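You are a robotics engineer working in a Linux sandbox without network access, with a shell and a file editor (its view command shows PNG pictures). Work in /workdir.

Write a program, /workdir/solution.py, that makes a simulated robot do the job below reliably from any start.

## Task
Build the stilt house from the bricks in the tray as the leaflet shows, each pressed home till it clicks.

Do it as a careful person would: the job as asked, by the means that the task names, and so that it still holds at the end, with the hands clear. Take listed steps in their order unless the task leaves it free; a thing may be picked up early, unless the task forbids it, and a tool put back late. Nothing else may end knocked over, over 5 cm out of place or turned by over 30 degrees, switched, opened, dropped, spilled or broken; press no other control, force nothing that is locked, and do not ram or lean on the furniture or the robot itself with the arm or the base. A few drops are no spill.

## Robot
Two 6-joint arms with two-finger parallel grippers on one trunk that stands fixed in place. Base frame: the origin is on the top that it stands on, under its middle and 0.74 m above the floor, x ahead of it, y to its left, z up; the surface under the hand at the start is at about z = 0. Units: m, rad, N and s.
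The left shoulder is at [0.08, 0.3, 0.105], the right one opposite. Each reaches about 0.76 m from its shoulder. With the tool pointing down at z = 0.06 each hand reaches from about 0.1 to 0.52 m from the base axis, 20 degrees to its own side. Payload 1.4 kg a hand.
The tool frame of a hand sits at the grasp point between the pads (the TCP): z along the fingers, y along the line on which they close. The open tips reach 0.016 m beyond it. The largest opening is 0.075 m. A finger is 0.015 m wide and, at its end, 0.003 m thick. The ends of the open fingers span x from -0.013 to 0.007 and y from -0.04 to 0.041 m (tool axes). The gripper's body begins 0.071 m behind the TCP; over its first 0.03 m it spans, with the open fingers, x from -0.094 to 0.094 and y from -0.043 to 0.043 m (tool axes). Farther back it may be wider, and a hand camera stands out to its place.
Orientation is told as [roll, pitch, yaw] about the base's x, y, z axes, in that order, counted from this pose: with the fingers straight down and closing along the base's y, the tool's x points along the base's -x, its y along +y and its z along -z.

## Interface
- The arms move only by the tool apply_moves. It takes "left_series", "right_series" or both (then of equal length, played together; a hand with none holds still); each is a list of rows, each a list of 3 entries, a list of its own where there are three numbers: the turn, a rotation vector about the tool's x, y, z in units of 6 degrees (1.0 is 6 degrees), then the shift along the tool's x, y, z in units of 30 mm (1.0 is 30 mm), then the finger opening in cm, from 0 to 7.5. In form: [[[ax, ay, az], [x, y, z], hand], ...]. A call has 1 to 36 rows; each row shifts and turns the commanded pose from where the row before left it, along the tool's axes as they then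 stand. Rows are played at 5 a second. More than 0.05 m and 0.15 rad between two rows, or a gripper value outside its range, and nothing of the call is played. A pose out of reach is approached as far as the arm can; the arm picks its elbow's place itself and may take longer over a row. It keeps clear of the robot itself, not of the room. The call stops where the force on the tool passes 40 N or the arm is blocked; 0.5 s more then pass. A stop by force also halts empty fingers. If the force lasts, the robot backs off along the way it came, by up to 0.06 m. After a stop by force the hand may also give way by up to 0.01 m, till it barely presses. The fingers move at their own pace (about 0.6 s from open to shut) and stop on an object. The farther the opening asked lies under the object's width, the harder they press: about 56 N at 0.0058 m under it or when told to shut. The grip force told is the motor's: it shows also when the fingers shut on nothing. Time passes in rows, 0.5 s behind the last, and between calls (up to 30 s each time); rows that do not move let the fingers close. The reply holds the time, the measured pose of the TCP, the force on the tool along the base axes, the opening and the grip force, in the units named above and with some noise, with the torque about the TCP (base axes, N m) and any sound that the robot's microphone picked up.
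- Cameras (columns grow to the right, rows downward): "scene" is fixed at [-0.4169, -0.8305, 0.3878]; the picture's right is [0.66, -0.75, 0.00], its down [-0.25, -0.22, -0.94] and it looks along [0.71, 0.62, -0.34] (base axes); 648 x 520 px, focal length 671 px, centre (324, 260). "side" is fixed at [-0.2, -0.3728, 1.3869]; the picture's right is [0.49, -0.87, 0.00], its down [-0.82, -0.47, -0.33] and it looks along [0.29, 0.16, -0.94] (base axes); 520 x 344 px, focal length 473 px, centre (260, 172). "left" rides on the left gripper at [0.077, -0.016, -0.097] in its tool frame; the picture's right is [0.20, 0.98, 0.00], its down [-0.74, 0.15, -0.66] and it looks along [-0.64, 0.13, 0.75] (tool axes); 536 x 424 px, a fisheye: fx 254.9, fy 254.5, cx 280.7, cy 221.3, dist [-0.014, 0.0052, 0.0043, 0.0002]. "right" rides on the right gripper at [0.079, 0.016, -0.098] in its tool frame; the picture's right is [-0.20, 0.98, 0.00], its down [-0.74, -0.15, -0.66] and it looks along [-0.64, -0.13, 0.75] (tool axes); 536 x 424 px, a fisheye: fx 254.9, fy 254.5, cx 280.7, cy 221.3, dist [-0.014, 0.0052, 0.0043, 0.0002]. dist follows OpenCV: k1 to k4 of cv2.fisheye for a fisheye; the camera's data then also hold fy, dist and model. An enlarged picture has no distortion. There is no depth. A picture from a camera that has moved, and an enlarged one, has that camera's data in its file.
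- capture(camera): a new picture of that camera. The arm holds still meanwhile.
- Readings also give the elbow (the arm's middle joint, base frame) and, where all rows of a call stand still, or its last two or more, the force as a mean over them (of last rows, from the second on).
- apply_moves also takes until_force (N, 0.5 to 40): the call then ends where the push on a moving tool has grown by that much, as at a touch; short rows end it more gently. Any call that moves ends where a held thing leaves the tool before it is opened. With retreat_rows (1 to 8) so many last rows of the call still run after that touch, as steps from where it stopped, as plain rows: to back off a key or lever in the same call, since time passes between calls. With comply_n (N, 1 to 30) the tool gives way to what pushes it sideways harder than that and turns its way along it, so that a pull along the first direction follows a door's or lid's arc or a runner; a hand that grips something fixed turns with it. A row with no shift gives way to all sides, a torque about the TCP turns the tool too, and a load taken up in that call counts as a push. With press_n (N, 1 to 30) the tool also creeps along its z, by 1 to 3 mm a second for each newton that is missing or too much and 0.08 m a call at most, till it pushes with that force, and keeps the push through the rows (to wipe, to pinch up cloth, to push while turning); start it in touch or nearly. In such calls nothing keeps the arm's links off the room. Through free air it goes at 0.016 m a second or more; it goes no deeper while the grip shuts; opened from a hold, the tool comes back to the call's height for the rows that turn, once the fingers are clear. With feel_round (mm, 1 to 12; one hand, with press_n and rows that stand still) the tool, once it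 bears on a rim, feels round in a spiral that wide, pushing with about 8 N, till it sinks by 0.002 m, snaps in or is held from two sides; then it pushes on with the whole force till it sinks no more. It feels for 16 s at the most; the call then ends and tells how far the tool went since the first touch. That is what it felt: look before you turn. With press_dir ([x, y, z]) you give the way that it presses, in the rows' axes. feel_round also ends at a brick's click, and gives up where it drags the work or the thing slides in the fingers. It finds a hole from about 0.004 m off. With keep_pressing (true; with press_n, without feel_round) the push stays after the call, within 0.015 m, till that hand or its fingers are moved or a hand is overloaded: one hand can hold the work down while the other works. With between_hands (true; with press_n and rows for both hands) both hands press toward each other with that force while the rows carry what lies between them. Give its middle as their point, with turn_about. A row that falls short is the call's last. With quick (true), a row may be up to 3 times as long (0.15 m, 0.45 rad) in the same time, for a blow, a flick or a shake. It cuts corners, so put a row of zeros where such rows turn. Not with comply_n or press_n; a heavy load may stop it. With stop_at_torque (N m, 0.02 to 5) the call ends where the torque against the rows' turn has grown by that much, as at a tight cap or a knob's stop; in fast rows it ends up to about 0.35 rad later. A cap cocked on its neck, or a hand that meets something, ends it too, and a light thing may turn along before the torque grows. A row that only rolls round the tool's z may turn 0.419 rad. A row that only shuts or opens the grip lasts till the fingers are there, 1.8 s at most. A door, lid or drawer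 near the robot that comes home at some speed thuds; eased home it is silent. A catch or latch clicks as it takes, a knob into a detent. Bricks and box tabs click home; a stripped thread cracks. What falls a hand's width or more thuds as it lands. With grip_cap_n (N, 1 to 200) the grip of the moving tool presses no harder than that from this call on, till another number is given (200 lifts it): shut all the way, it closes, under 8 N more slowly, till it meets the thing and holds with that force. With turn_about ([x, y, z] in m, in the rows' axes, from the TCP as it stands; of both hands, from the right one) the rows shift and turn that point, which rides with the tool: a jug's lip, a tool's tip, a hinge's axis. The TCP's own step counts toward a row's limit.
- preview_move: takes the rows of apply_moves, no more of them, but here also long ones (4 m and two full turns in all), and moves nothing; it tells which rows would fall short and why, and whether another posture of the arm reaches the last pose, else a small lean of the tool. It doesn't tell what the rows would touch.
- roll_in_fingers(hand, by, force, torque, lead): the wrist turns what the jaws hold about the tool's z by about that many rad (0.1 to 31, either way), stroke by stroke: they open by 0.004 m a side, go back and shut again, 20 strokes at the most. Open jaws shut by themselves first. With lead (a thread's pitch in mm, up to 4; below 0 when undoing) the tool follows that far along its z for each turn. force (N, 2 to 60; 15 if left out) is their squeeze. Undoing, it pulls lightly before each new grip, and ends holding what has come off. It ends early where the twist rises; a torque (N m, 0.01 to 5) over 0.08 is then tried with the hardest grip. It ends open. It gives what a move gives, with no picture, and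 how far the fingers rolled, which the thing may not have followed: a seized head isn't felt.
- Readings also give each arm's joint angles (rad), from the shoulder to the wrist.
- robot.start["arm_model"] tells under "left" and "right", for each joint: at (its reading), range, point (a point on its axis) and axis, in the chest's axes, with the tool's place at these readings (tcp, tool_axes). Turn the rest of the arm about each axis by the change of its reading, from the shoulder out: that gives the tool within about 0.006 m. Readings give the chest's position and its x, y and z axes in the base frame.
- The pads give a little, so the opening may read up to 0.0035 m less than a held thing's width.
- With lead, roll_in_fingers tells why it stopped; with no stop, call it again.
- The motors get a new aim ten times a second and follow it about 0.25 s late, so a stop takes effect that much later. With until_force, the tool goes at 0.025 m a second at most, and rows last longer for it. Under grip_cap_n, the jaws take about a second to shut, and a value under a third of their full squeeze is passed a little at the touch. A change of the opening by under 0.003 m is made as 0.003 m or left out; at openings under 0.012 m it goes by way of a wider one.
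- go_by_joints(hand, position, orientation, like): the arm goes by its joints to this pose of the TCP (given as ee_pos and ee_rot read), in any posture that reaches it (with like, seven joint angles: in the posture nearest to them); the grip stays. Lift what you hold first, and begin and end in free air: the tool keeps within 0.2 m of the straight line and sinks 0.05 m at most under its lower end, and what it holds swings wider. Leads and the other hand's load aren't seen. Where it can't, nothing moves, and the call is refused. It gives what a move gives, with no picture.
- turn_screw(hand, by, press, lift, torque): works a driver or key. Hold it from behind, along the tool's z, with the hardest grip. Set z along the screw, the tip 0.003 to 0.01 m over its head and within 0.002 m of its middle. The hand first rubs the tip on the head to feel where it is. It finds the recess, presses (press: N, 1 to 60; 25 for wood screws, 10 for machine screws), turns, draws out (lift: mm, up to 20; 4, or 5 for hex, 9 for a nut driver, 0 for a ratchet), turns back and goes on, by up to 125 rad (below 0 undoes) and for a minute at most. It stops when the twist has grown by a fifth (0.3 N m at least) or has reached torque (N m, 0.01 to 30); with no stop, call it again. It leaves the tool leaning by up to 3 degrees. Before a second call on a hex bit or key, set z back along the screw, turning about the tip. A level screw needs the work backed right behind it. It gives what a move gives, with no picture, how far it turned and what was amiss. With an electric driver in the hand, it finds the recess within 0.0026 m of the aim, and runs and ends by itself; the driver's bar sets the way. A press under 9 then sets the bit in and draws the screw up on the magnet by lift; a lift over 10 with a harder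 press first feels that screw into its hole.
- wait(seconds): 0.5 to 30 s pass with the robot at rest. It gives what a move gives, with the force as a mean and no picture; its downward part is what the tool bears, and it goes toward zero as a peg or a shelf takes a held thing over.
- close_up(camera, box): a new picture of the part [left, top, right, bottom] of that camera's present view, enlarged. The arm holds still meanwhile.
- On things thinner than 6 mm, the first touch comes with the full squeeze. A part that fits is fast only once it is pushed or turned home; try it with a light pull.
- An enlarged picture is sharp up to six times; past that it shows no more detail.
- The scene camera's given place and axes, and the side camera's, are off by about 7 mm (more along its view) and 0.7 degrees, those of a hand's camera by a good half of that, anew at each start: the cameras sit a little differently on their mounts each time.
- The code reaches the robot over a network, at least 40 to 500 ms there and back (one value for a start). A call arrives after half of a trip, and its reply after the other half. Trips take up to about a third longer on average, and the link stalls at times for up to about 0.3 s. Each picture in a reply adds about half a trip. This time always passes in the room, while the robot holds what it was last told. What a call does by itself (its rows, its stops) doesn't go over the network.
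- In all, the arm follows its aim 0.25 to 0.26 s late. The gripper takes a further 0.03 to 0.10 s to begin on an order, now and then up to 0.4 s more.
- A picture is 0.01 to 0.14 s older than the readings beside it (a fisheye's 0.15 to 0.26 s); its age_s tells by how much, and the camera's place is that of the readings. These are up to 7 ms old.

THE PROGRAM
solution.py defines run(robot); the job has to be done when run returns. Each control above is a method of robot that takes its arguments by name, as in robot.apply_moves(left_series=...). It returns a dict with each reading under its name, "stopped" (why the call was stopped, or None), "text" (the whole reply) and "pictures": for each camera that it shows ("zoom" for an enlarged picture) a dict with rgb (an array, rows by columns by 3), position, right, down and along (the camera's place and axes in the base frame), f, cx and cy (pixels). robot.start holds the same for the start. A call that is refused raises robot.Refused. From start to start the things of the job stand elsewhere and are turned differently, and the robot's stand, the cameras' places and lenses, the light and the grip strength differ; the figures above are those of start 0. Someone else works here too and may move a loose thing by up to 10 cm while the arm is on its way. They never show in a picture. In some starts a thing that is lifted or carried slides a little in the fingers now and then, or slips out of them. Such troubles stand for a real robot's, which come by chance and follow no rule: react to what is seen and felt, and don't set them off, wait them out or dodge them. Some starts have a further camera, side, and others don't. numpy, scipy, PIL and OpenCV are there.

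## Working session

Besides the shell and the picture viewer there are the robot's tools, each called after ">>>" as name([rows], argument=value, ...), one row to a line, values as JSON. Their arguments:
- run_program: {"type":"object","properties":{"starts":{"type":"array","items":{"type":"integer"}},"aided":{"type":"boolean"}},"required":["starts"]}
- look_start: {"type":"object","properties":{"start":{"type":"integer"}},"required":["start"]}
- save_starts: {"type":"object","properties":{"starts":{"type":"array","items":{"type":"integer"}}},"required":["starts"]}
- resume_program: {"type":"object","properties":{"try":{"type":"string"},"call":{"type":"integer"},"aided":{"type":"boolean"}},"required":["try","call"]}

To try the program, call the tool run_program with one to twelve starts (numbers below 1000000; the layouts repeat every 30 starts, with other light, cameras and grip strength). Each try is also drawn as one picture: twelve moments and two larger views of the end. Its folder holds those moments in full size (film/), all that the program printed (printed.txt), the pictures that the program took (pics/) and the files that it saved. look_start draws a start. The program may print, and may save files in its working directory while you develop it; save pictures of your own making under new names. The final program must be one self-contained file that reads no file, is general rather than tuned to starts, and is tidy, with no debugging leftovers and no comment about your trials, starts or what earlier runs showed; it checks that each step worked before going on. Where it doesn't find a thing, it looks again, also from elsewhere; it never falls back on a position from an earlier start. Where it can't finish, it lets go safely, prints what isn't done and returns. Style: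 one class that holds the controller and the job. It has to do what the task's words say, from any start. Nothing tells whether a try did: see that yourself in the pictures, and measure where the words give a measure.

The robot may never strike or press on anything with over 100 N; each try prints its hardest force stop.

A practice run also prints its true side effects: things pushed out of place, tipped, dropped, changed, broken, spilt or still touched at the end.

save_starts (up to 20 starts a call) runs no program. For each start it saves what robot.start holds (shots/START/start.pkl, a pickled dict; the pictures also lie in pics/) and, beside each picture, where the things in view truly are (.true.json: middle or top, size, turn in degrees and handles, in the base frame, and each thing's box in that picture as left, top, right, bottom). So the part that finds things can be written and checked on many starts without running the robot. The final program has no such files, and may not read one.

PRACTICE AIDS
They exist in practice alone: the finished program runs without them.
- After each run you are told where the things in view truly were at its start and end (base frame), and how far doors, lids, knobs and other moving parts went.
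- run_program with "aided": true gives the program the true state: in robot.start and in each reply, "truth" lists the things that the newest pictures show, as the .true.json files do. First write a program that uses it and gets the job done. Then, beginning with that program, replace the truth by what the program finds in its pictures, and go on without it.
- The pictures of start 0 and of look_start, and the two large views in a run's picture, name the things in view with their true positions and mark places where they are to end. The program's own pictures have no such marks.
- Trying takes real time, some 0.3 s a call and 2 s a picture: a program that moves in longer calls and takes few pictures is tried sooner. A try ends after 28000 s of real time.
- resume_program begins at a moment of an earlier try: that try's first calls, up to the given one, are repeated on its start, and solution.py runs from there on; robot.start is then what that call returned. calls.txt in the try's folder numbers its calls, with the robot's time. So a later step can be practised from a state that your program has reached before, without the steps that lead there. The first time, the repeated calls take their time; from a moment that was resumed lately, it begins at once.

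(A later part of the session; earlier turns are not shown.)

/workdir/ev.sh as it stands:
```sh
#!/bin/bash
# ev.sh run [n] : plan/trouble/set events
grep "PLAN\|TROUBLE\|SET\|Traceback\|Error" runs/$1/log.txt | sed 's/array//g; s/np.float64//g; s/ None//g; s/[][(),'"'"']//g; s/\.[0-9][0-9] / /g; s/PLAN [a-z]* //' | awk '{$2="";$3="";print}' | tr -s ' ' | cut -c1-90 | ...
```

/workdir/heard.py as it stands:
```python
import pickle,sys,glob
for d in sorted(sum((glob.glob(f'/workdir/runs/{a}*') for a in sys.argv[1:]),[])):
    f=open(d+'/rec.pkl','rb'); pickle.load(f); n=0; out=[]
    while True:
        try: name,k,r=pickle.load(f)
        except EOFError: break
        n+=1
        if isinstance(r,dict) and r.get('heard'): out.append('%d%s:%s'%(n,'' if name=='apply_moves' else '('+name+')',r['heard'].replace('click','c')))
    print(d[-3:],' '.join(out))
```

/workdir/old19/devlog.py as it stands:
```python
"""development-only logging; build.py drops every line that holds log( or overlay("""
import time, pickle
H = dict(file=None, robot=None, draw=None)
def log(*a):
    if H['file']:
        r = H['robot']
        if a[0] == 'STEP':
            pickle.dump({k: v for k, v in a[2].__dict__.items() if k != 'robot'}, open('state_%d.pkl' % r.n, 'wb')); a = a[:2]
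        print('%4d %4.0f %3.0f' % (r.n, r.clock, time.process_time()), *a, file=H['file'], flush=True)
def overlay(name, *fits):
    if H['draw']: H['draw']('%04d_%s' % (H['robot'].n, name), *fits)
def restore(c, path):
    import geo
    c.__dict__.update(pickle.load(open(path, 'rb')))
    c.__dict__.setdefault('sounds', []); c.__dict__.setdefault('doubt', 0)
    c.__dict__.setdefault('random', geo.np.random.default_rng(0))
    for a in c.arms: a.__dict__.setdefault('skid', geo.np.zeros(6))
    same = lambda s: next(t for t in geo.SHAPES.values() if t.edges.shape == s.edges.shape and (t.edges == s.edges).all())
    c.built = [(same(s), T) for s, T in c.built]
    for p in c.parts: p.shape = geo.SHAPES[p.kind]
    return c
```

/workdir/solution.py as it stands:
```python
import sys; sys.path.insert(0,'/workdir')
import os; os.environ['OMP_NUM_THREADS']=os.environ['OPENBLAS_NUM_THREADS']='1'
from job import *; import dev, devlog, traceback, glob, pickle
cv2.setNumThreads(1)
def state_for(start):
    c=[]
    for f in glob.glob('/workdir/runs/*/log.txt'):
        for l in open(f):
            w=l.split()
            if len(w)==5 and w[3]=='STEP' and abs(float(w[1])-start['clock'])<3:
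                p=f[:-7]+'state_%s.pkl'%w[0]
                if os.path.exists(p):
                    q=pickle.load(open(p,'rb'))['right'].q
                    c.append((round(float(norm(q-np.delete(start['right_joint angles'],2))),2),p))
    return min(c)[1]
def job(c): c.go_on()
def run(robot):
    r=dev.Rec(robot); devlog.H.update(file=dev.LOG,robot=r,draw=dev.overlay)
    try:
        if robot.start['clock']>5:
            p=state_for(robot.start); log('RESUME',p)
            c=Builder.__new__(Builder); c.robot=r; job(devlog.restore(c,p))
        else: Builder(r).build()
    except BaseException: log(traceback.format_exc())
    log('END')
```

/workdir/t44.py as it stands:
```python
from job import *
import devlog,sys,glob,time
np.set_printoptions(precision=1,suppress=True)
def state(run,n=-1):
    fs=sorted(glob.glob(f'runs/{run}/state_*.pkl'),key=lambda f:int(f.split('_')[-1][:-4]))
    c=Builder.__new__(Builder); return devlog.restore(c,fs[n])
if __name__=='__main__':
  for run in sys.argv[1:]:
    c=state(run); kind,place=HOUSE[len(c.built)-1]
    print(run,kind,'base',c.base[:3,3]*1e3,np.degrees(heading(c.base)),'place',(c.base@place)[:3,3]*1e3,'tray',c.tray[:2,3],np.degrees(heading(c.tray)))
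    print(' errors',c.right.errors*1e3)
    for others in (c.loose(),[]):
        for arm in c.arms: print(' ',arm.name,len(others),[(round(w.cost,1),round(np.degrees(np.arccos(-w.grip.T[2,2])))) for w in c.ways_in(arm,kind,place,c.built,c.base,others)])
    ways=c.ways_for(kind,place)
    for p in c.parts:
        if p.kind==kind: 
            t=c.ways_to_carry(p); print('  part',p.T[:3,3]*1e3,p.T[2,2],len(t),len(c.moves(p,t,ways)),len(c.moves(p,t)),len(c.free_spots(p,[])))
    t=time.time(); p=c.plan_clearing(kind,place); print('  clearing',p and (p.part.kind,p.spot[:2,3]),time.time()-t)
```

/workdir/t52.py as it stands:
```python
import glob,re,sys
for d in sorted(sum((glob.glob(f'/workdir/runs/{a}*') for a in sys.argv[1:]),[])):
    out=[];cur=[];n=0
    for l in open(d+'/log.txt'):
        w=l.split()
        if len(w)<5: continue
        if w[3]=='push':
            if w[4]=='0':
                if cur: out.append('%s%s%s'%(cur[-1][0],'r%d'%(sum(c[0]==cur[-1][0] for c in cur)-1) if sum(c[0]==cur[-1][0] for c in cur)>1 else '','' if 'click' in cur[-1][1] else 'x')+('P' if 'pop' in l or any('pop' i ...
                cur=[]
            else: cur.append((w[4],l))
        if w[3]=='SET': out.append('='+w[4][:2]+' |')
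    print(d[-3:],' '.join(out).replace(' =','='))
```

>>> run_program(starts=[197,198,201,202,203,205,206,207,208,209])

```text
start 197: the program ran to its end; ended at 1215 s after 805 calls; force stops 0; side effects: none; picture: runs/037_start197/film.png
truly, at the start (base frame, m): green base plate middle [0.338, -0.188, 0.009], turned 33.0 degrees; brown two-by-two brick middle [0.412, -0.576, 0.012], turned 104.0 degrees; brown two-by-two brick middle [0.239, -0.379, 0.016], turned -92.0 degrees; brown two-by-two brick middle [0.302, 0.0, 0.016], turned 88.0 degrees; brown two-by-two brick middle [0.284, -0.319, 0.016], turned 175.0 degrees; beige three-by-six building plate middle [0.395, -0.465, 0.009], turned 135.0 degrees; beige three-by-six building plate middle [0.394, 0.082, 0.009], turned -77.0 degrees; white one-by-four window frame middle [0.226, 0.047, 0.025], turned 76.0 degrees; white one-by-four window frame middle [0.295, -0.396, 0.025], turned -89.0 degrees; yellow one-by-four window frame middle [0.294, 0.078, 0.025], turned -91.0 degrees; yellow one-by-four window frame middle [0.287, 0.248, 0.021], turned 108.0 degrees; red three-by-four sloped brick middle [0.368, -0.337, 0.016], turned -177.0 degrees; red three-by-four sloped brick middle [0.401, -0.02, 0.016], turned -12.0 degrees; black two-by-four building plate middle [0.149, -0.441, 0.005], turned 77.0 degrees; grey two-by-two sloped brick middle [0.435, -0.357, 0.016], turned 155.0 degrees; blue two-by-two brick middle [0.369, 0.243, 0.012], turned -1.0 degrees
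truly, at the end (base frame, m): green base plate middle [0.339, -0.189, 0.009], turned 33.0 degrees; brown two-by-two brick middle [0.303, -0.193, 0.022], turned -147.0 degrees; brown two-by-two brick middle [0.338, -0.247, 0.022], turned -57.0 degrees; brown two-by-two brick middle [0.357, -0.158, 0.022], turned 33.0 degrees; brown two-by-two brick middle [0.392, -0.212, 0.022], turned -147.0 degrees; beige three-by-six building plate middle [0.368, -0.19, 0.035], turned 123.0 degrees; beige three-by-six building plate middle [0.327, -0.216, 0.035], turned 123.0 degrees; white one-by-four window frame middle [0.369, -0.236, 0.057], turned 33.0 degrees; white one-by-four window frame middle [0.343, -0.196, 0.057], turned 33.0 degrees; yellow one-by-four window frame middle [0.39, -0.194, 0.057], turned 123.0 degrees; yellow one-by-four window frame middle [0.323, -0.238, 0.057], turned -57.0 degrees; red three-by-four sloped brick middle [0.336, -0.229, 0.086], turned -147.0 degrees; red three-by-four sloped brick middle [0.376, -0.203, 0.086], turned 33.0 degrees; black two-by-four building plate middle [0.356, -0.216, 0.099], turned 123.0 degrees; grey two-by-two sloped brick middle [0.313, -0.149, 0.022], turned 123.0 degrees; blue two-by-two brick middle [0.273, -0.175, 0.022], turned -147.0 degrees
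All parts are in their places.

start 198: the program ran to its end; ended at 939 s after 576 calls; force stops 0; side effects: none; picture: runs/037_start198/film.png
truly, at the start (base frame, m): green base plate middle [0.329, -0.165, 0.009], turned 54.0 degrees; brown two-by-two brick middle [0.351, -0.589, 0.012], turned -140.0 degrees; brown two-by-two brick middle [0.291, -0.399, 0.016], turned 142.0 degrees; brown two-by-two brick middle [0.302, 0.0, 0.016], turned 88.0 degrees; brown two-by-two brick middle [0.435, -0.445, 0.016], turned -139.0 degrees; beige three-by-six building plate middle [0.367, -0.442, 0.009], turned 92.0 degrees; beige three-by-six building plate middle [0.37, 0.121, 0.009], turned -89.0 degrees; white one-by-four window frame middle [0.117, 0.087, 0.021], turned -29.0 degrees; white one-by-four window frame middle [0.339, -0.341, 0.025], turned -152.0 degrees; yellow one-by-four window frame middle [0.29, 0.149, 0.025], turned 45.0 degrees; yellow one-by-four window frame middle [0.276, 0.24, 0.021], turned -104.0 degrees; red three-by-four sloped brick middle [0.422, -0.311, 0.016], turned -12.0 degrees; red three-by-four sloped brick middle [0.401, -0.01, 0.016], turned 145.0 degrees; black two-by-four building plate middle [0.133, -0.471, 0.005], turned -89.0 degrees; grey two-by-two sloped brick middle [0.306, -0.486, 0.016], turned 90.0 degrees; blue two-by-two brick middle [0.435, 0.089, 0.016], turned 44.0 degrees
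truly, at the end (base frame, m): green base plate middle [0.331, -0.166, 0.009], turned 55.0 degrees; brown two-by-two brick middle [0.337, -0.13, 0.022], turned -35.0 degrees; brown two-by-two brick middle [0.352, -0.219, 0.022], turned -125.0 degrees; brown two-by-two brick middle [0.389, -0.167, 0.022], turned 145.0 degrees; brown two-by-two brick middle [0.3, -0.182, 0.022], turned -35.0 degrees; beige three-by-six building plate middle [0.358, -0.155, 0.035], turned 145.0 degrees; beige three-by-six building plate middle [0.33, -0.194, 0.035], turned -35.0 degrees; white one-by-four window frame middle [0.338, -0.17, 0.057], turned -125.0 degrees; white one-by-four window frame middle [0.377, -0.198, 0.057], turned -125.0 degrees; yellow one-by-four window frame middle [0.381, -0.151, 0.057], turned -35.0 degrees; yellow one-by-four window frame middle [0.334, -0.217, 0.057], turned 145.0 degrees; red three-by-four sloped brick middle [0.371, -0.164, 0.086], turned 55.0 degrees; red three-by-four sloped brick middle [0.344, -0.204, 0.086], turned -125.0 degrees; black two-by-four building plate middle [0.357, -0.184, 0.099], turned -35.0 degrees; grey two-by-two sloped brick middle [0.292, -0.138, 0.022], turned 145.0 degrees; blue two-by-two brick middle [0.264, -0.177, 0.022], turned -35.0 degrees
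All parts are in their places.

start 201: the program ran to its end; ended at 950 s after 640 calls; force stops 0; side effects: none; picture: runs/037_start201/film.png
truly, at the start (base frame, m): green base plate middle [0.3, -0.22, 0.009], turned 179.0 degrees; brown two-by-two brick middle [0.439, -0.442, 0.016], turned -80.0 degrees; brown two-by-two brick middle [0.276, -0.475, 0.016], turned 4.0 degrees; brown two-by-two brick middle [0.308, -0.115, 0.016], turned -149.0 degrees; brown two-by-two brick middle [0.438, -0.538, 0.016], turned 33.0 degrees; beige three-by-six building plate middle [0.367, -0.542, 0.009], turned 92.0 degrees; beige three-by-six building plate middle [0.414, 0.039, 0.009], turned 70.0 degrees; white one-by-four window frame middle [0.096, -0.026, 0.021], turned 54.0 degrees; white one-by-four window frame middle [0.402, -0.619, 0.025], turned -165.0 degrees; yellow one-by-four window frame middle [0.32, 0.133, 0.021], turned -21.0 degrees; yellow one-by-four window frame middle [0.291, 0.05, 0.025], turned 53.0 degrees; red three-by-four sloped brick middle [0.348, -0.427, 0.016], turned 23.0 degrees; red three-by-four sloped brick middle [0.393, -0.066, 0.016], turned -133.0 degrees; black two-by-four building plate middle [0.136, -0.598, 0.005], turned 133.0 degrees; grey two-by-two sloped brick middle [0.239, -0.418, 0.016], turned 91.0 degrees; blue two-by-two brick middle [0.295, -0.05, 0.016], turned 120.0 degrees
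truly, at the end (base frame, m): green base plate middle [0.3, -0.219, 0.009], turned 178.0 degrees; brown two-by-two brick middle [0.268, -0.234, 0.022], turned -1.0 degrees; brown two-by-two brick middle [0.334, -0.172, 0.022], turned 89.0 degrees; brown two-by-two brick middle [0.27, -0.17, 0.022], turned 179.0 degrees; brown two-by-two brick middle [0.332, -0.236, 0.022], turned 89.0 degrees; beige three-by-six building plate middle [0.277, -0.202, 0.035], turned -92.0 degrees; beige three-by-six building plate middle [0.325, -0.204, 0.035], turned 89.0 degrees; white one-by-four window frame middle [0.302, -0.163, 0.057], turned -2.0 degrees; white one-by-four window frame middle [0.301, -0.211, 0.057], turned 179.0 degrees; yellow one-by-four window frame middle [0.341, -0.188, 0.057], turned -92.0 degrees; yellow one-by-four window frame middle [0.261, -0.186, 0.057], turned 88.0 degrees; red three-by-four sloped brick middle [0.325, -0.188, 0.086], turned -1.0 degrees; red three-by-four sloped brick middle [0.277, -0.186, 0.086], turned 178.0 degrees; black two-by-four building plate middle [0.301, -0.187, 0.099], turned -91.0 degrees; grey two-by-two sloped brick middle [0.299, -0.267, 0.022], turned -91.0 degrees; blue two-by-two brick middle [0.347, -0.268, 0.022], turned -1.0 degrees
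All parts are in their places.

start 202: the program ran to its end; ended at 1040 s after 700 calls; force stops 0; side effects: none; picture: runs/037_start202/film.png
truly, at the start (base frame, m): green base plate middle [0.282, -0.195, 0.009], turned 171.0 degrees; brown two-by-two brick middle [0.396, -0.57, 0.012], turned -178.0 degrees; brown two-by-two brick middle [0.305, -0.573, 0.012], turned -156.0 degrees; brown two-by-two brick middle [0.302, 0.0, 0.016], turned 88.0 degrees; brown two-by-two brick middle [0.3, -0.322, 0.016], turned 92.0 degrees; beige three-by-six building plate middle [0.367, -0.442, 0.009], turned 92.0 degrees; beige three-by-six building plate middle [0.37, 0.121, 0.009], turned -89.0 degrees; white one-by-four window frame middle [0.233, 0.046, 0.025], turned -88.0 degrees; white one-by-four window frame middle [0.437, -0.339, 0.025], turned 106.0 degrees; yellow one-by-four window frame middle [0.303, 0.083, 0.025], turned 45.0 degrees; yellow one-by-four window frame middle [0.376, 0.241, 0.021], turned -159.0 degrees; red three-by-four sloped brick middle [0.368, -0.337, 0.016], turned -177.0 degrees; red three-by-four sloped brick middle [0.417, 0.013, 0.016], turned 68.0 degrees; black two-by-four building plate middle [0.24, -0.492, 0.009], turned 155.0 degrees; grey two-by-two sloped brick middle [0.239, -0.318, 0.016], turned 91.0 degrees; blue two-by-two brick middle [0.302, 0.157, 0.016], turned -94.0 degrees
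truly, at the end (base frame, m): green base plate middle [0.283, -0.195, 0.009], turned 169.0 degrees; brown two-by-two brick middle [0.312, -0.216, 0.022], turned -101.0 degrees; brown two-by-two brick middle [0.323, -0.153, 0.022], turned -101.0 degrees; brown two-by-two brick middle [0.249, -0.204, 0.022], turned -11.0 degrees; brown two-by-two brick middle [0.26, -0.141, 0.022], turned 169.0 degrees; beige three-by-six building plate middle [0.262, -0.174, 0.035], turned -101.0 degrees; beige three-by-six building plate middle [0.31, -0.183, 0.035], turned -101.0 degrees; white one-by-four window frame middle [0.293, -0.139, 0.057], turned 169.0 degrees; white one-by-four window frame middle [0.285, -0.187, 0.057], turned 169.0 degrees; yellow one-by-four window frame middle [0.25, -0.156, 0.057], turned 79.0 degrees; yellow one-by-four window frame middle [0.328, -0.17, 0.057], turned 79.0 degrees; red three-by-four sloped brick middle [0.265, -0.159, 0.086], turned 169.0 degrees; red three-by-four sloped brick middle [0.313, -0.167, 0.086], turned -11.0 degrees; black two-by-four building plate middle [0.289, -0.163, 0.099], turned -101.0 degrees; grey two-by-two sloped brick middle [0.274, -0.242, 0.022], turned -101.0 degrees; blue two-by-two brick middle [0.321, -0.251, 0.022], turned -101.0 degrees
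All parts are in their places.

start 203: the program ran to its end; ended at 978 s after 637 calls; force stops 0; side effects: none; picture: runs/037_start203/film.png
truly, at the start (base frame, m): green base plate middle [0.323, -0.125, 0.009], turned 85.0 degrees; brown two-by-two brick middle [0.392, -0.432, 0.016], turned 90.0 degrees; brown two-by-two brick middle [0.189, -0.329, 0.016], turned -92.0 degrees; brown two-by-two brick middle [0.262, 0.076, 0.016], turned 85.0 degrees; brown two-by-two brick middle [0.25, -0.272, 0.016], turned 92.0 degrees; beige three-by-six building plate middle [0.317, -0.392, 0.009], turned 92.0 degrees; beige three-by-six building plate middle [0.32, 0.171, 0.009], turned -89.0 degrees; white one-by-four window frame middle [0.195, 0.165, 0.025], turned -121.0 degrees; white one-by-four window frame middle [0.378, -0.304, 0.025], turned -114.0 degrees; yellow one-by-four window frame middle [0.392, 0.06, 0.025], turned -106.0 degrees; yellow one-by-four window frame middle [0.371, 0.288, 0.021], turned -60.0 degrees; red three-by-four sloped brick middle [0.318, -0.287, 0.016], turned -177.0 degrees; red three-by-four sloped brick middle [0.318, 0.062, 0.016], turned 3.0 degrees; black two-by-four building plate middle [0.186, -0.418, 0.009], turned 54.0 degrees; grey two-by-two sloped brick middle [0.183, -0.278, 0.016], turned 25.0 degrees; blue two-by-two brick middle [0.388, 0.146, 0.016], turned -62.0 degrees
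truly, at the end (base frame, m): green base plate middle [0.325, -0.123, 0.009], turned 86.0 degrees; brown two-by-two brick middle [0.371, -0.158, 0.022], turned 176.0 degrees; brown two-by-two brick middle [0.307, -0.154, 0.022], turned -94.0 degrees; brown two-by-two brick middle [0.312, -0.09, 0.022], turned 176.0 degrees; brown two-by-two brick middle [0.375, -0.095, 0.022], turned 176.0 degrees; beige three-by-six building plate middle [0.343, -0.1, 0.035], turned 176.0 degrees; beige three-by-six building plate middle [0.34, -0.148, 0.035], turned 176.0 degrees; white one-by-four window frame middle [0.333, -0.124, 0.057], turned -94.0 degrees; white one-by-four window frame middle [0.381, -0.127, 0.057], turned -94.0 degrees; yellow one-by-four window frame middle [0.36, -0.085, 0.057], turned 176.0 degrees; yellow one-by-four window frame middle [0.354, -0.165, 0.057], turned 176.0 degrees; red three-by-four sloped brick middle [0.356, -0.149, 0.086], turned -94.0 degrees; red three-by-four sloped brick middle [0.359, -0.101, 0.086], turned 86.0 degrees; black two-by-four building plate middle [0.357, -0.125, 0.099], turned -4.0 degrees; grey two-by-two sloped brick middle [0.277, -0.12, 0.022], turned 176.0 degrees; blue two-by-two brick middle [0.274, -0.168, 0.022], turned -94.0 degrees
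All parts are in their places.

start 205: the program ran to its end; ended at 1239 s after 781 calls; force stops 0; side effects: none; picture: runs/037_start205/film.png
truly, at the start (base frame, m): green base plate middle [0.281, -0.337, 0.009], turned -102.0 degrees; brown two-by-two brick middle [0.253, -0.623, 0.016], turned 92.0 degrees; brown two-by-two brick middle [0.189, -0.529, 0.016], turned -92.0 degrees; brown two-by-two brick middle [0.378, -0.179, 0.016], turned -81.0 degrees; brown two-by-two brick middle [0.384, -0.585, 0.016], turned 67.0 degrees; beige three-by-six building plate middle [0.317, -0.592, 0.009], turned 92.0 degrees; beige three-by-six building plate middle [0.324, -0.072, 0.009], turned 177.0 degrees; white one-by-four window frame middle [-0.012, -0.114, 0.021], turned 168.0 degrees; white one-by-four window frame middle [0.338, -0.736, 0.021], turned 179.0 degrees; yellow one-by-four window frame middle [0.223, -0.109, 0.025], turned -158.0 degrees; yellow one-by-four window frame middle [0.181, -0.012, 0.025], turned 87.0 degrees; red three-by-four sloped brick middle [0.326, -0.465, 0.016], turned -85.0 degrees; red three-by-four sloped brick middle [0.272, -0.175, 0.016], turned -78.0 degrees; black two-by-four building plate middle [0.052, -0.614, 0.005], turned -69.0 degrees; grey two-by-two sloped brick middle [0.382, -0.66, 0.016], turned -29.0 degrees; blue two-by-two brick middle [0.283, 0.078, 0.012], turned -86.0 degrees
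truly, at the end (base frame, m): green base plate middle [0.281, -0.337, 0.009], turned -102.0 degrees; brown two-by-two brick middle [0.323, -0.297, 0.022], turned 168.0 degrees; brown two-by-two brick middle [0.26, -0.284, 0.022], turned -12.0 degrees; brown two-by-two brick middle [0.247, -0.346, 0.022], turned 168.0 degrees; brown two-by-two brick middle [0.309, -0.36, 0.022], turned 78.0 degrees; beige three-by-six building plate middle [0.308, -0.327, 0.035], turned -102.0 degrees; beige three-by-six building plate middle [0.261, -0.316, 0.035], turned -102.0 degrees; white one-by-four window frame middle [0.283, -0.329, 0.057], turned 168.0 degrees; white one-by-four window frame middle [0.293, -0.283, 0.057], turned 168.0 degrees; yellow one-by-four window frame middle [0.327, -0.314, 0.057], turned 78.0 degrees; yellow one-by-four window frame middle [0.249, -0.297, 0.057], turned 78.0 degrees; red three-by-four sloped brick middle [0.312, -0.311, 0.086], turned -12.0 degrees; red three-by-four sloped brick middle [0.265, -0.301, 0.086], turned 168.0 degrees; black two-by-four building plate middle [0.288, -0.306, 0.099], turned 78.0 degrees; grey two-by-two sloped brick middle [0.382, -0.66, 0.016], turned -29.0 degrees; blue two-by-two brick middle [0.283, 0.078, 0.012], turned -86.0 degrees
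Not built in: grey, blue

start 206: the program ran to its end; ended at 1083 s after 645 calls; force stops 0; side effects: none; picture: runs/037_start206/film.png
truly, at the start (base frame, m): green base plate middle [0.342, -0.214, 0.009], turned -112.0 degrees; brown two-by-two brick middle [0.428, -0.513, 0.016], turned 155.0 degrees; brown two-by-two brick middle [0.239, -0.429, 0.016], turned -92.0 degrees; brown two-by-two brick middle [0.431, -0.068, 0.016], turned -22.0 degrees; brown two-by-two brick middle [0.278, -0.505, 0.016], turned -62.0 degrees; beige three-by-six building plate middle [0.367, -0.492, 0.009], turned 92.0 degrees; beige three-by-six building plate middle [0.332, 0.107, 0.009], turned 3.0 degrees; white one-by-four window frame middle [0.108, 0.025, 0.021], turned 117.0 degrees; white one-by-four window frame middle [0.345, -0.621, 0.021], turned 148.0 degrees; yellow one-by-four window frame middle [0.294, 0.028, 0.025], turned -91.0 degrees; yellow one-by-four window frame middle [0.311, 0.187, 0.021], turned -135.0 degrees; red three-by-four sloped brick middle [0.368, -0.387, 0.016], turned -177.0 degrees; red three-by-four sloped brick middle [0.356, -0.043, 0.016], turned 165.0 degrees; black two-by-four building plate middle [0.224, -0.547, 0.009], turned 91.0 degrees; grey two-by-two sloped brick middle [0.311, -0.41, 0.016], turned 180.0 degrees; blue two-by-two brick middle [0.437, 0.071, 0.016], turned 152.0 degrees
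truly, at the end (base frame, m): green base plate middle [0.341, -0.211, 0.009], turned -112.0 degrees; brown two-by-two brick middle [0.305, -0.214, 0.022], turned 158.0 degrees; brown two-by-two brick middle [0.388, -0.178, 0.022], turned -112.0 degrees; brown two-by-two brick middle [0.364, -0.238, 0.022], turned -112.0 degrees; brown two-by-two brick middle [0.329, -0.154, 0.022], turned 68.0 degrees; beige three-by-six building plate middle [0.324, -0.187, 0.035], turned -112.0 degrees; beige three-by-six building plate middle [0.369, -0.205, 0.035], turned 68.0 degrees; white one-by-four window frame middle [0.344, -0.204, 0.057], turned -22.0 degrees; white one-by-four window frame middle [0.362, -0.159, 0.057], turned 158.0 degrees; yellow one-by-four window frame middle [0.316, -0.166, 0.057], turned -112.0 degrees; yellow one-by-four window frame middle [0.39, -0.196, 0.057], turned 68.0 degrees; red three-by-four sloped brick middle [0.33, -0.172, 0.086], turned 158.0 degrees; red three-by-four sloped brick middle [0.375, -0.19, 0.086], turned -22.0 degrees; black two-by-four building plate middle [0.353, -0.181, 0.099], turned 68.0 degrees; grey two-by-two sloped brick middle [0.323, -0.255, 0.022], turned -112.0 degrees; blue two-by-two brick middle [0.367, -0.273, 0.022], turned 158.0 degrees
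All parts are in their places.

start 207: the program ran to its end; ended at 2746 s after 1500 calls; force stops 1, the hardest at 40 N; side effects: house is still touched; picture: runs/037_start207/film.png
truly, at the start (base frame, m): green base plate middle [0.351, -0.097, 0.009], turned -25.0 degrees; brown two-by-two brick middle [0.303, -0.373, 0.016], turned 92.0 degrees; brown two-by-two brick middle [0.292, -0.317, 0.016], turned -121.0 degrees; brown two-by-two brick middle [0.345, 0.265, 0.016], turned -149.0 degrees; brown two-by-two brick middle [0.3, -0.222, 0.016], turned 92.0 degrees; beige three-by-six building plate middle [0.367, -0.342, 0.009], turned 92.0 degrees; beige three-by-six building plate middle [0.433, 0.102, 0.009], turned 90.0 degrees; white one-by-four window frame middle [0.065, 0.137, 0.021], turned 83.0 degrees; white one-by-four window frame middle [0.438, -0.275, 0.025], turned -69.0 degrees; yellow one-by-four window frame middle [0.366, 0.333, 0.021], turned 91.0 degrees; yellow one-by-four window frame middle [0.271, 0.34, 0.021], turned 71.0 degrees; red three-by-four sloped brick middle [0.368, -0.237, 0.016], turned -177.0 degrees; red three-by-four sloped brick middle [0.352, 0.168, 0.016], turned 7.0 degrees; black two-by-four building plate middle [0.24, -0.357, 0.009], turned 88.0 degrees; grey two-by-two sloped brick middle [0.239, -0.218, 0.016], turned 91.0 degrees; blue two-by-two brick middle [0.282, 0.244, 0.016], turned 11.0 degrees
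truly, at the end (base frame, m): green base plate middle [0.356, -0.097, 0.009], turned -25.0 degrees; brown two-by-two brick middle [0.386, -0.146, 0.022], turned 155.0 degrees; brown two-by-two brick middle [0.355, -0.061, 0.022], turned -25.0 degrees; brown two-by-two brick middle [0.327, -0.119, 0.022], turned -115.0 degrees; brown two-by-two brick middle [0.413, -0.088, 0.022], turned 155.0 degrees; beige three-by-six building plate middle [0.38, -0.082, 0.035], turned 155.0 degrees; beige three-by-six building plate middle [0.36, -0.125, 0.035], turned -25.0 degrees; white one-by-four window frame middle [0.363, -0.1, 0.057], turned 65.0 degrees; white one-by-four window frame middle [0.406, -0.12, 0.057], turned 65.0 degrees; yellow one-by-four window frame middle [0.368, -0.147, 0.057], turned 155.0 degrees; yellow one-by-four window frame middle [0.401, -0.074, 0.057], turned 155.0 degrees; red three-by-four sloped brick middle [0.395, -0.089, 0.086], turned 65.0 degrees; red three-by-four sloped brick middle [0.374, -0.132, 0.086], turned -115.0 degrees; black two-by-four building plate middle [0.385, -0.11, 0.099], turned 155.0 degrees; grey two-by-two sloped brick middle [0.312, -0.077, 0.022], turned 155.0 degrees; blue two-by-two brick middle [0.292, -0.12, 0.022], turned -115.0 degrees

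start 208: the program ran to its end; ended at 1097 s after 580 calls; force stops 0; side effects: none; picture: runs/037_start208/film.png
truly, at the start (base frame, m): green base plate middle [0.364, -0.194, 0.009], turned 127.0 degrees; brown two-by-two brick middle [0.293, -0.339, 0.016], turned -99.0 degrees; brown two-by-two brick middle [0.181, -0.439, 0.012], turned 90.0 degrees; brown two-by-two brick middle [0.281, 0.232, 0.012], turned -120.0 degrees; brown two-by-two brick middle [0.427, -0.368, 0.016], turned -7.0 degrees; beige three-by-six building plate middle [0.398, -0.457, 0.009], turned -16.0 degrees; beige three-by-six building plate middle [0.397, 0.122, 0.009], turned 170.0 degrees; white one-by-four window frame middle [0.091, 0.059, 0.021], turned -175.0 degrees; white one-by-four window frame middle [0.271, -0.517, 0.025], turned -11.0 degrees; yellow one-by-four window frame middle [0.296, 0.017, 0.025], turned 36.0 degrees; yellow one-by-four window frame middle [0.408, 0.24, 0.021], turned -19.0 degrees; red three-by-four sloped brick middle [0.368, -0.337, 0.016], turned -177.0 degrees; red three-by-four sloped brick middle [0.368, 0.012, 0.016], turned 3.0 degrees; black two-by-four building plate middle [0.24, -0.457, 0.009], turned 88.0 degrees; grey two-by-two sloped brick middle [0.239, -0.318, 0.016], turned 91.0 degrees; blue two-by-two brick middle [0.261, 0.12, 0.016], turned -159.0 degrees
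truly, at the end (base frame, m): green base plate middle [0.365, -0.195, 0.009], turned 128.0 degrees; brown two-by-two brick middle [0.42, -0.213, 0.022], turned -142.0 degrees; brown two-by-two brick middle [0.381, -0.162, 0.022], turned 128.0 degrees; brown two-by-two brick middle [0.33, -0.202, 0.022], turned 128.0 degrees; brown two-by-two brick middle [0.369, -0.252, 0.022], turned 38.0 degrees; beige three-by-six building plate middle [0.394, -0.193, 0.035], turned -52.0 degrees; beige three-by-six building plate middle [0.356, -0.222, 0.035], turned -52.0 degrees; white one-by-four window frame middle [0.37, -0.201, 0.057], turned -142.0 degrees; white one-by-four window frame middle [0.399, -0.239, 0.057], turned 38.0 degrees; yellow one-by-four window frame middle [0.416, -0.196, 0.057], turned -52.0 degrees; yellow one-by-four window frame middle [0.353, -0.244, 0.057], turned 128.0 degrees; red three-by-four sloped brick middle [0.366, -0.235, 0.086], turned -142.0 degrees; red three-by-four sloped brick middle [0.404, -0.205, 0.086], turned 38.0 degrees; black two-by-four building plate middle [0.385, -0.22, 0.099], turned 128.0 degrees; grey two-by-two sloped brick middle [0.336, -0.157, 0.022], turned 128.0 degrees; blue two-by-two brick middle [0.298, -0.186, 0.022], turned 128.0 degrees
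All parts are in their places.

start 209: the program ran to its end; ended at 1098 s after 733 calls; force stops 0; side effects: none; picture: runs/037_start209/film.png
truly, at the start (base frame, m): green base plate middle [0.302, -0.179, 0.009], turned 162.0 degrees; brown two-by-two brick middle [0.322, -0.484, 0.016], turned 92.0 degrees; brown two-by-two brick middle [0.257, -0.392, 0.016], turned -91.0 degrees; brown two-by-two brick middle [0.424, 0.123, 0.016], turned -44.0 degrees; brown two-by-two brick middle [0.444, -0.468, 0.016], turned -114.0 degrees; beige three-by-six building plate middle [0.385, -0.453, 0.009], turned 93.0 degrees; beige three-by-six building plate middle [0.293, 0.237, 0.005], turned -89.0 degrees; white one-by-four window frame middle [0.159, 0.095, 0.021], turned 16.0 degrees; white one-by-four window frame middle [0.339, -0.338, 0.025], turned 100.0 degrees; yellow one-by-four window frame middle [0.312, 0.135, 0.025], turned -147.0 degrees; yellow one-by-four window frame middle [0.243, 0.125, 0.025], turned 88.0 degrees; red three-by-four sloped brick middle [0.406, -0.348, 0.016], turned -14.0 degrees; red three-by-four sloped brick middle [0.423, -0.033, 0.016], turned -123.0 degrees; black two-by-four building plate middle [0.096, -0.453, 0.005], turned 177.0 degrees; grey two-by-two sloped brick middle [0.256, -0.331, 0.016], turned 92.0 degrees; blue two-by-two brick middle [0.354, 0.079, 0.016], turned 167.0 degrees
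truly, at the end (base frame, m): green base plate middle [0.308, -0.154, 0.009], turned 167.0 degrees; brown two-by-two brick middle [0.35, -0.114, 0.022], turned 77.0 degrees; brown two-by-two brick middle [0.288, -0.1, 0.022], turned -13.0 degrees; brown two-by-two brick middle [0.336, -0.177, 0.022], turned -103.0 degrees; brown two-by-two brick middle [0.273, -0.162, 0.022], turned -103.0 degrees; beige three-by-six building plate middle [0.288, -0.133, 0.035], turned -103.0 degrees; beige three-by-six building plate middle [0.335, -0.144, 0.035], turned -103.0 degrees; white one-by-four window frame middle [0.31, -0.146, 0.057], turned -13.0 degrees; white one-by-four window frame middle [0.321, -0.099, 0.057], turned 167.0 degrees; yellow one-by-four window frame middle [0.354, -0.132, 0.057], turned -103.0 degrees; yellow one-by-four window frame middle [0.276, -0.114, 0.057], turned 77.0 degrees; red three-by-four sloped brick middle [0.292, -0.117, 0.086], turned 167.0 degrees; red three-by-four sloped brick middle [0.339, -0.128, 0.086], turned -13.0 degrees; black two-by-four building plate middle [0.315, -0.123, 0.099], turned -103.0 degrees; grey two-by-two sloped brick middle [0.298, -0.201, 0.022], turned -103.0 degrees; blue two-by-two brick middle [0.344, -0.211, 0.022], turned 167.0 degrees
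All parts are in their places.
```

```bash
cd /workdir; cp final_037.py solution.py; python3 t52.py 037; for r in runs/037*; do echo $r $(grep -c TROUBLE $r/log.txt) $(grep -c FAST $r/log.txt); done; ./ev.sh 037_start205 | tail -8; echo; ./ev.sh 037_start207
```

```text
197 12=br | 12=br | 12=br | 12=br | 18=be | 18=be | 12=wh | 12=wh | 12=ye | 12x 12x 12x 12x 12x 12x 6=ye | 18x 18xP 18x 18r4x=re | 18x 18x 33x 33x=re | 33x 33x 18 18=bl | 6=gr | 18r6P=bl |
198 12x 12r2x=br | 12=br | 12=br | 12=br | 18r5x=be | 18=be | 12=wh | 12=wh | 12=ye | 6=ye | 18=re | 18r2x=re | 24r4x=bl | 12=gr | 12=bl |
201 12=br | 12=br | 12=br | 12=br | 18=be | 18=be | 18r3x=wh | 12r2x=wh | 12=ye | 12=ye | 18x 18x 18x 18=re | 18r5x=re | 18=bl | 12=gr | 12r3x=bl |
202 6=br | 12=br | 12=br | 12=br | 18=be | 24=be | 12=wh | 12=wh | 12r2x=ye | 12r4x=ye | 18=re | 18x 18x 18x 18x 18x 18x 18x 18r6x=re | 18=bl | 12=gr | 12=bl |
203 12=br | 12=br | 12r3x=br | 12=br | 18=be | 18x 24=be | 12=wh | 12=wh | 12=ye | 12=ye | 18r3x=re | 18r4x=re | 18r4x=bl | 12r3x=gr | 12=bl |
205 12=br | 12r5x=br | 12x 12r2x=br | 12=br | 18=be | 18=be | 12=wh | 33x 12r2x=wh | 6=ye | 12=ye | 18r3x=re | 18r5x=re | 18r2x=bl |
206 12=br | 12=br | 12r2x=br | 12=br | 18=be | 18=be | 12r3x=wh | 12=wh | 6=ye | 12=ye | 18x 18x 18x 18x 18x 18=re | 18r5x=re | 18x 18r3x=bl | 12=gr | 18=bl |
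207 12=br | 6=br | 6=br | 12=br | 18=be | 18=be | 12=wh | 12r5x 18=wh | 12=ye | 12x=ye | 33xP 33x=re | 33r7x 33x 33r7x 33x 33x 33x 33r7x 33x 33x 33x 33x 18=re | 18=bl | 12=gr | 18=bl | 33x 33r7x 33x 33x 33r7x 33x 33x 33x 33x 33x 33r7x 33x
208 12=br | 12=br | 12=br | 12=br | 18=be | 18=be | 12=wh | 12r2x=wh | 12r2x=ye | 6=ye | 18=re | 18r2x=re | 18=bl | 12=gr | 12=bl |
209 12=br | 24r3x=br | 33x 6 12x 12r2x=br | 6x=br | 24r2x=be | 24=be | 12r2xP=wh | 12 12r2x=wh | 12=ye | 12r2x=ye | 18x 18x 18=re | 18r5x=re | 24r6x=bl | 6x=gr | 6x=bl |
runs/037_start197 0 0
runs/037_start198 1 0
runs/037_start201 0 0
runs/037_start202 1 0
runs/037_start203 1 0
runs/037_start205 17 0
runs/037_start206 0 0
runs/037_start207 0 5
runs/037_start208 1 0
runs/037_start209 0 0
731 TROUBLE the house cant be found
738 TROUBLE the house cant be found
745 TROUBLE the house cant be found
752 TROUBLE the house cant be found
759 TROUBLE the house cant be found
766 TROUBLE the house cant be found
773 TROUBLE the house cant be found
780 TROUBLE the house cant be found

119 brown right direct 302 -219 1.7 lean 0
143 SET brown 1 0.2
143 brown right direct 309 -372 1.6 lean 0
165 SET brown 1 0.2
165 brown right direct 298.7 -315.3 1.6 lean 0
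197 SET brown 1 0.7
197 brown left 260 138 347.6 263 1.1 lean 0
213 brown right direct 260 138 2.0 lean 14
242 SET brown 1 0.8
242 beige right direct 371 -341 1.9 lean 0
268 SET beige 1 0.4
268 beige left 340 78 433 99 7.5 lean 0
284 beige right direct 340 78 5.1 lean 0
315 SET beige 1 0.2
315 white right direct 433 -275 2.1 lean 0
345 SET white 1 0.3
345 white left 260 138 66 140 1.5 lean 0
360 white right direct 260 138 2.1 lean 14
403 SET white 1 0.4
403 yellow left 260 138 274 337.9 1.6 lean 0
419 yellow right direct 260 138 2.4 lean 14
446 SET yellow 1 -0.4
446 yellow left 280 138 369 331 1.9 lean 0
461 yellow right direct 280 138 2.6 lean 14
486 SET yellow 1 0.0
486 red right 340 -261 370 -234 1.4 lean 0
501 red right direct 340 -261 2.3 lean 14
575 SET red 0 -0.3
938 red left 340 118 354 165 1.6 lean 0
953 red right direct 340 118 2.1 lean 14
983 SET red 1 -0.6
983 black right direct 245 -356 2.6 lean 0
1012 SET black 1 -1.4
1012 grey right 260 -241 239 -215 1.5 lean 0
1026 grey right direct 260 -241 2.8 lean 27
1051 SET grey 1 0.7
1051 blue left 280 218 284 242 1.6 lean 0
1066 blue right direct 280 218 2.7 lean 27
1102 SET blue 1 0.5
1501 Traceback most recent call last:
```

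```bash
cd /workdir && python3 t44.py 037_start205; python3 heard.py 037
```

```text
037_start205 grey base [ 287. -333.    4.] -12.318263891890396 place [ 276.8 -379.9   10.4] tray [ 0.3 -0.3] 0.5999999999999996
 errors [  0.   -6.4 -16.2 -13.1 -41.2   3.2   1.4   1.4  22.7  19.4  -7.4  -3.4
  -2.9  -0.   -0.   -0.2  -0.2  -5.5   0.    0.    0.   -0.2]
  right 2 [(np.float64(2.6), 27)]
  left 2 []
  right 0 [(np.float64(2.6), 27)]
  left 0 []
  part [ 390.5 -653.7    4.6] 0.9999998999614699 8 20 20 249
  clearing None 0.0220339298248291
197 133:c 156:c 182:c 214:c 240:c 286:c 312:c 335:c 371:c 466:c 500:pop, c 520:c 670:c 699:c 739:c 799:c 800:pop, c
198 167:c 191:c 215:c 241:c 272:c 314:c 339:c 362:c 387:c 426:c 450:c 478:c 519:c 544:c 571:c
201 144:c 175:c 203:c 237:c 272:c 318:c 362:c 388:c 416:c 468:c 515:c 546:c 575:c 602:c 634:c
202 140:c 165:c 190:c 221:c 245:c 309:c 336:c 362:c 390:c 436:c 463:c 599:c 630:c 669:c 695:c
203 136:c 161:c 193:c 234:c 258:c 310:c 348:c 375:c 401:c 449:c 488:c 519:c 553:c 605:c 632:c
205 152:c 190:c 225:c 257:c 283:c 310:c 351:c 510:c 533:c 559:c 590:c 638:c 667:c
206 136:c 163:c 192:c 217:c 241:c 285:c 311:c 351:c 376:c 419:c 480:c 525:c 584:c 612:c 640:c
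207 139:c 161:c 193:c 238:c 264:c 311:c 341:c 388:c 391:pop 400:c 442:c 483:c 532:pop 537:c 979:c 1008:c 1047:c 1098:c
208 136:c 184:c 208:c 248:c 274:c 315:c 347:c 374:c 400:c 440:c 467:c 493:c 524:c 551:c 575:c
209 135:c 147:pop 183:c 226:c 266:c 290:c 326:c 377:c 391:pop 410:c, pop, c 421:c 447:c 475:c 504:c 565:c 611:c 655:c 692:c, pop 694:c, pop, c 726:c
```

```bash
cd /workdir && sed -n '/SET black/,$p' runs/037_start205/log.txt | head -40 | cut -c1-170; ls runs/037_start205 | grep house | head -20
```

```text
 672 1031  96 SET black 1 -1.2
 672 1031  96 STEP 14
 672 1031  97 PLAN grey ('grey', 'right', array([ 356.97, -593.64]), array([ 390.52, -653.72]), np.float64(4.9), 'lean 44')
 675 1039  97    rows 0.54 0.21 209 205
 675 1039  97    locate 0.54 [-0.46 -0.12 -7.32 -0.71 -3.16 -0.15]
 675 1039  97 TROUBLE the grey part can't be taken that way None None
 679 1045 100    rows 0.34 0.24 3138 2667
 679 1045 100    house 0.34 [-1.49  0.15  4.31  0.62  1.45 -0.81]
 682 1052 104    rows 0.35 0.23 3373 3459
 682 1052 104    house 0.35 [-1.55 -3.21  5.   -0.51  0.39 -0.8 ]
 682 1052 104 TROUBLE the house can't be found None None
 686 1059 107    rows 0.34 0.24 3152 2654
 686 1059 107    house 0.34 [-1.18  0.99 -3.1   0.66  0.41 -0.54]
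 689 1065 110    rows 0.35 0.23 3373 3349
 689 1065 110    house 0.35 [-2.34 -3.18  5.54 -0.15  0.63 -0.7 ]
 689 1065 110 TROUBLE the house can't be found None None
 693 1072 113    rows 0.34 0.24 3149 2650
 693 1072 113    house 0.34 [-1.39  0.75 -3.59  0.45  0.52 -0.5 ]
 696 1078 116    rows 0.35 0.23 3371 3340
 696 1078 116    house 0.35 [-1.17 -3.44  6.09 -0.24  0.44 -0.6 ]
 696 1078 116 TROUBLE the house can't be found None None
 700 1086 119    rows 0.34 0.24 3153 2658
 700 1086 119    house 0.34 [-1.55  1.85 -2.35  0.31  0.22 -0.63]
 703 1092 122    rows 0.34 0.22 3374 3333
 703 1092 122    house 0.34 [-1.95 -2.92  5.52 -0.69  0.68 -0.7 ]
 703 1092 122 TROUBLE the house can't be found None None
 707 1098 125    rows 0.34 0.24 3155 2662
 707 1098 125    house 0.34 [-1.41  1.49 -2.75  0.5   0.5  -0.61]
 710 1104 128    rows 0.35 0.23 3372 3343
 710 1104 128    house 0.35 [-2.83 -3.41  5.28 -0.5   0.54 -0.47]
 710 1104 128 TROUBLE the house can't be found None None
 714 1111 131    rows 0.34 0.24 3151 2656
 714 1111 131    house 0.34 [-1.74  1.24 -2.44  0.59  0.58 -0.72]
 717 1117 134    rows 0.34 0.23 3372 3346
 717 1117 134    house 0.34 [-3.14 -2.64  4.97 -0.27  0.14 -0.33]
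 717 1117 134 TROUBLE the house can't be found None None
 721 1124 137    rows 0.34 0.24 3151 2656
 721 1124 137    house 0.34 [-1.67  1.47 -3.55  0.48  0.31 -0.57]
 724 1130 139    rows 0.34 0.23 3375 3345
 724 1130 139    house 0.34 [-2.82 -2.88  5.26 -0.41  0.64 -0.75]
0071_house.jpg
0406_house.jpg
0679_house.jpg
0682_house.jpg
0686_house.jpg
0689_house.jpg
0693_house.jpg
0696_house.jpg
0700_house.jpg
0703_house.jpg
0707_house.jpg
0710_house.jpg
0714_house.jpg
0717_house.jpg
0721_house.jpg
0724_house.jpg
0728_house.jpg
0731_house.jpg
0735_house.jpg
0738_house.jpg
```

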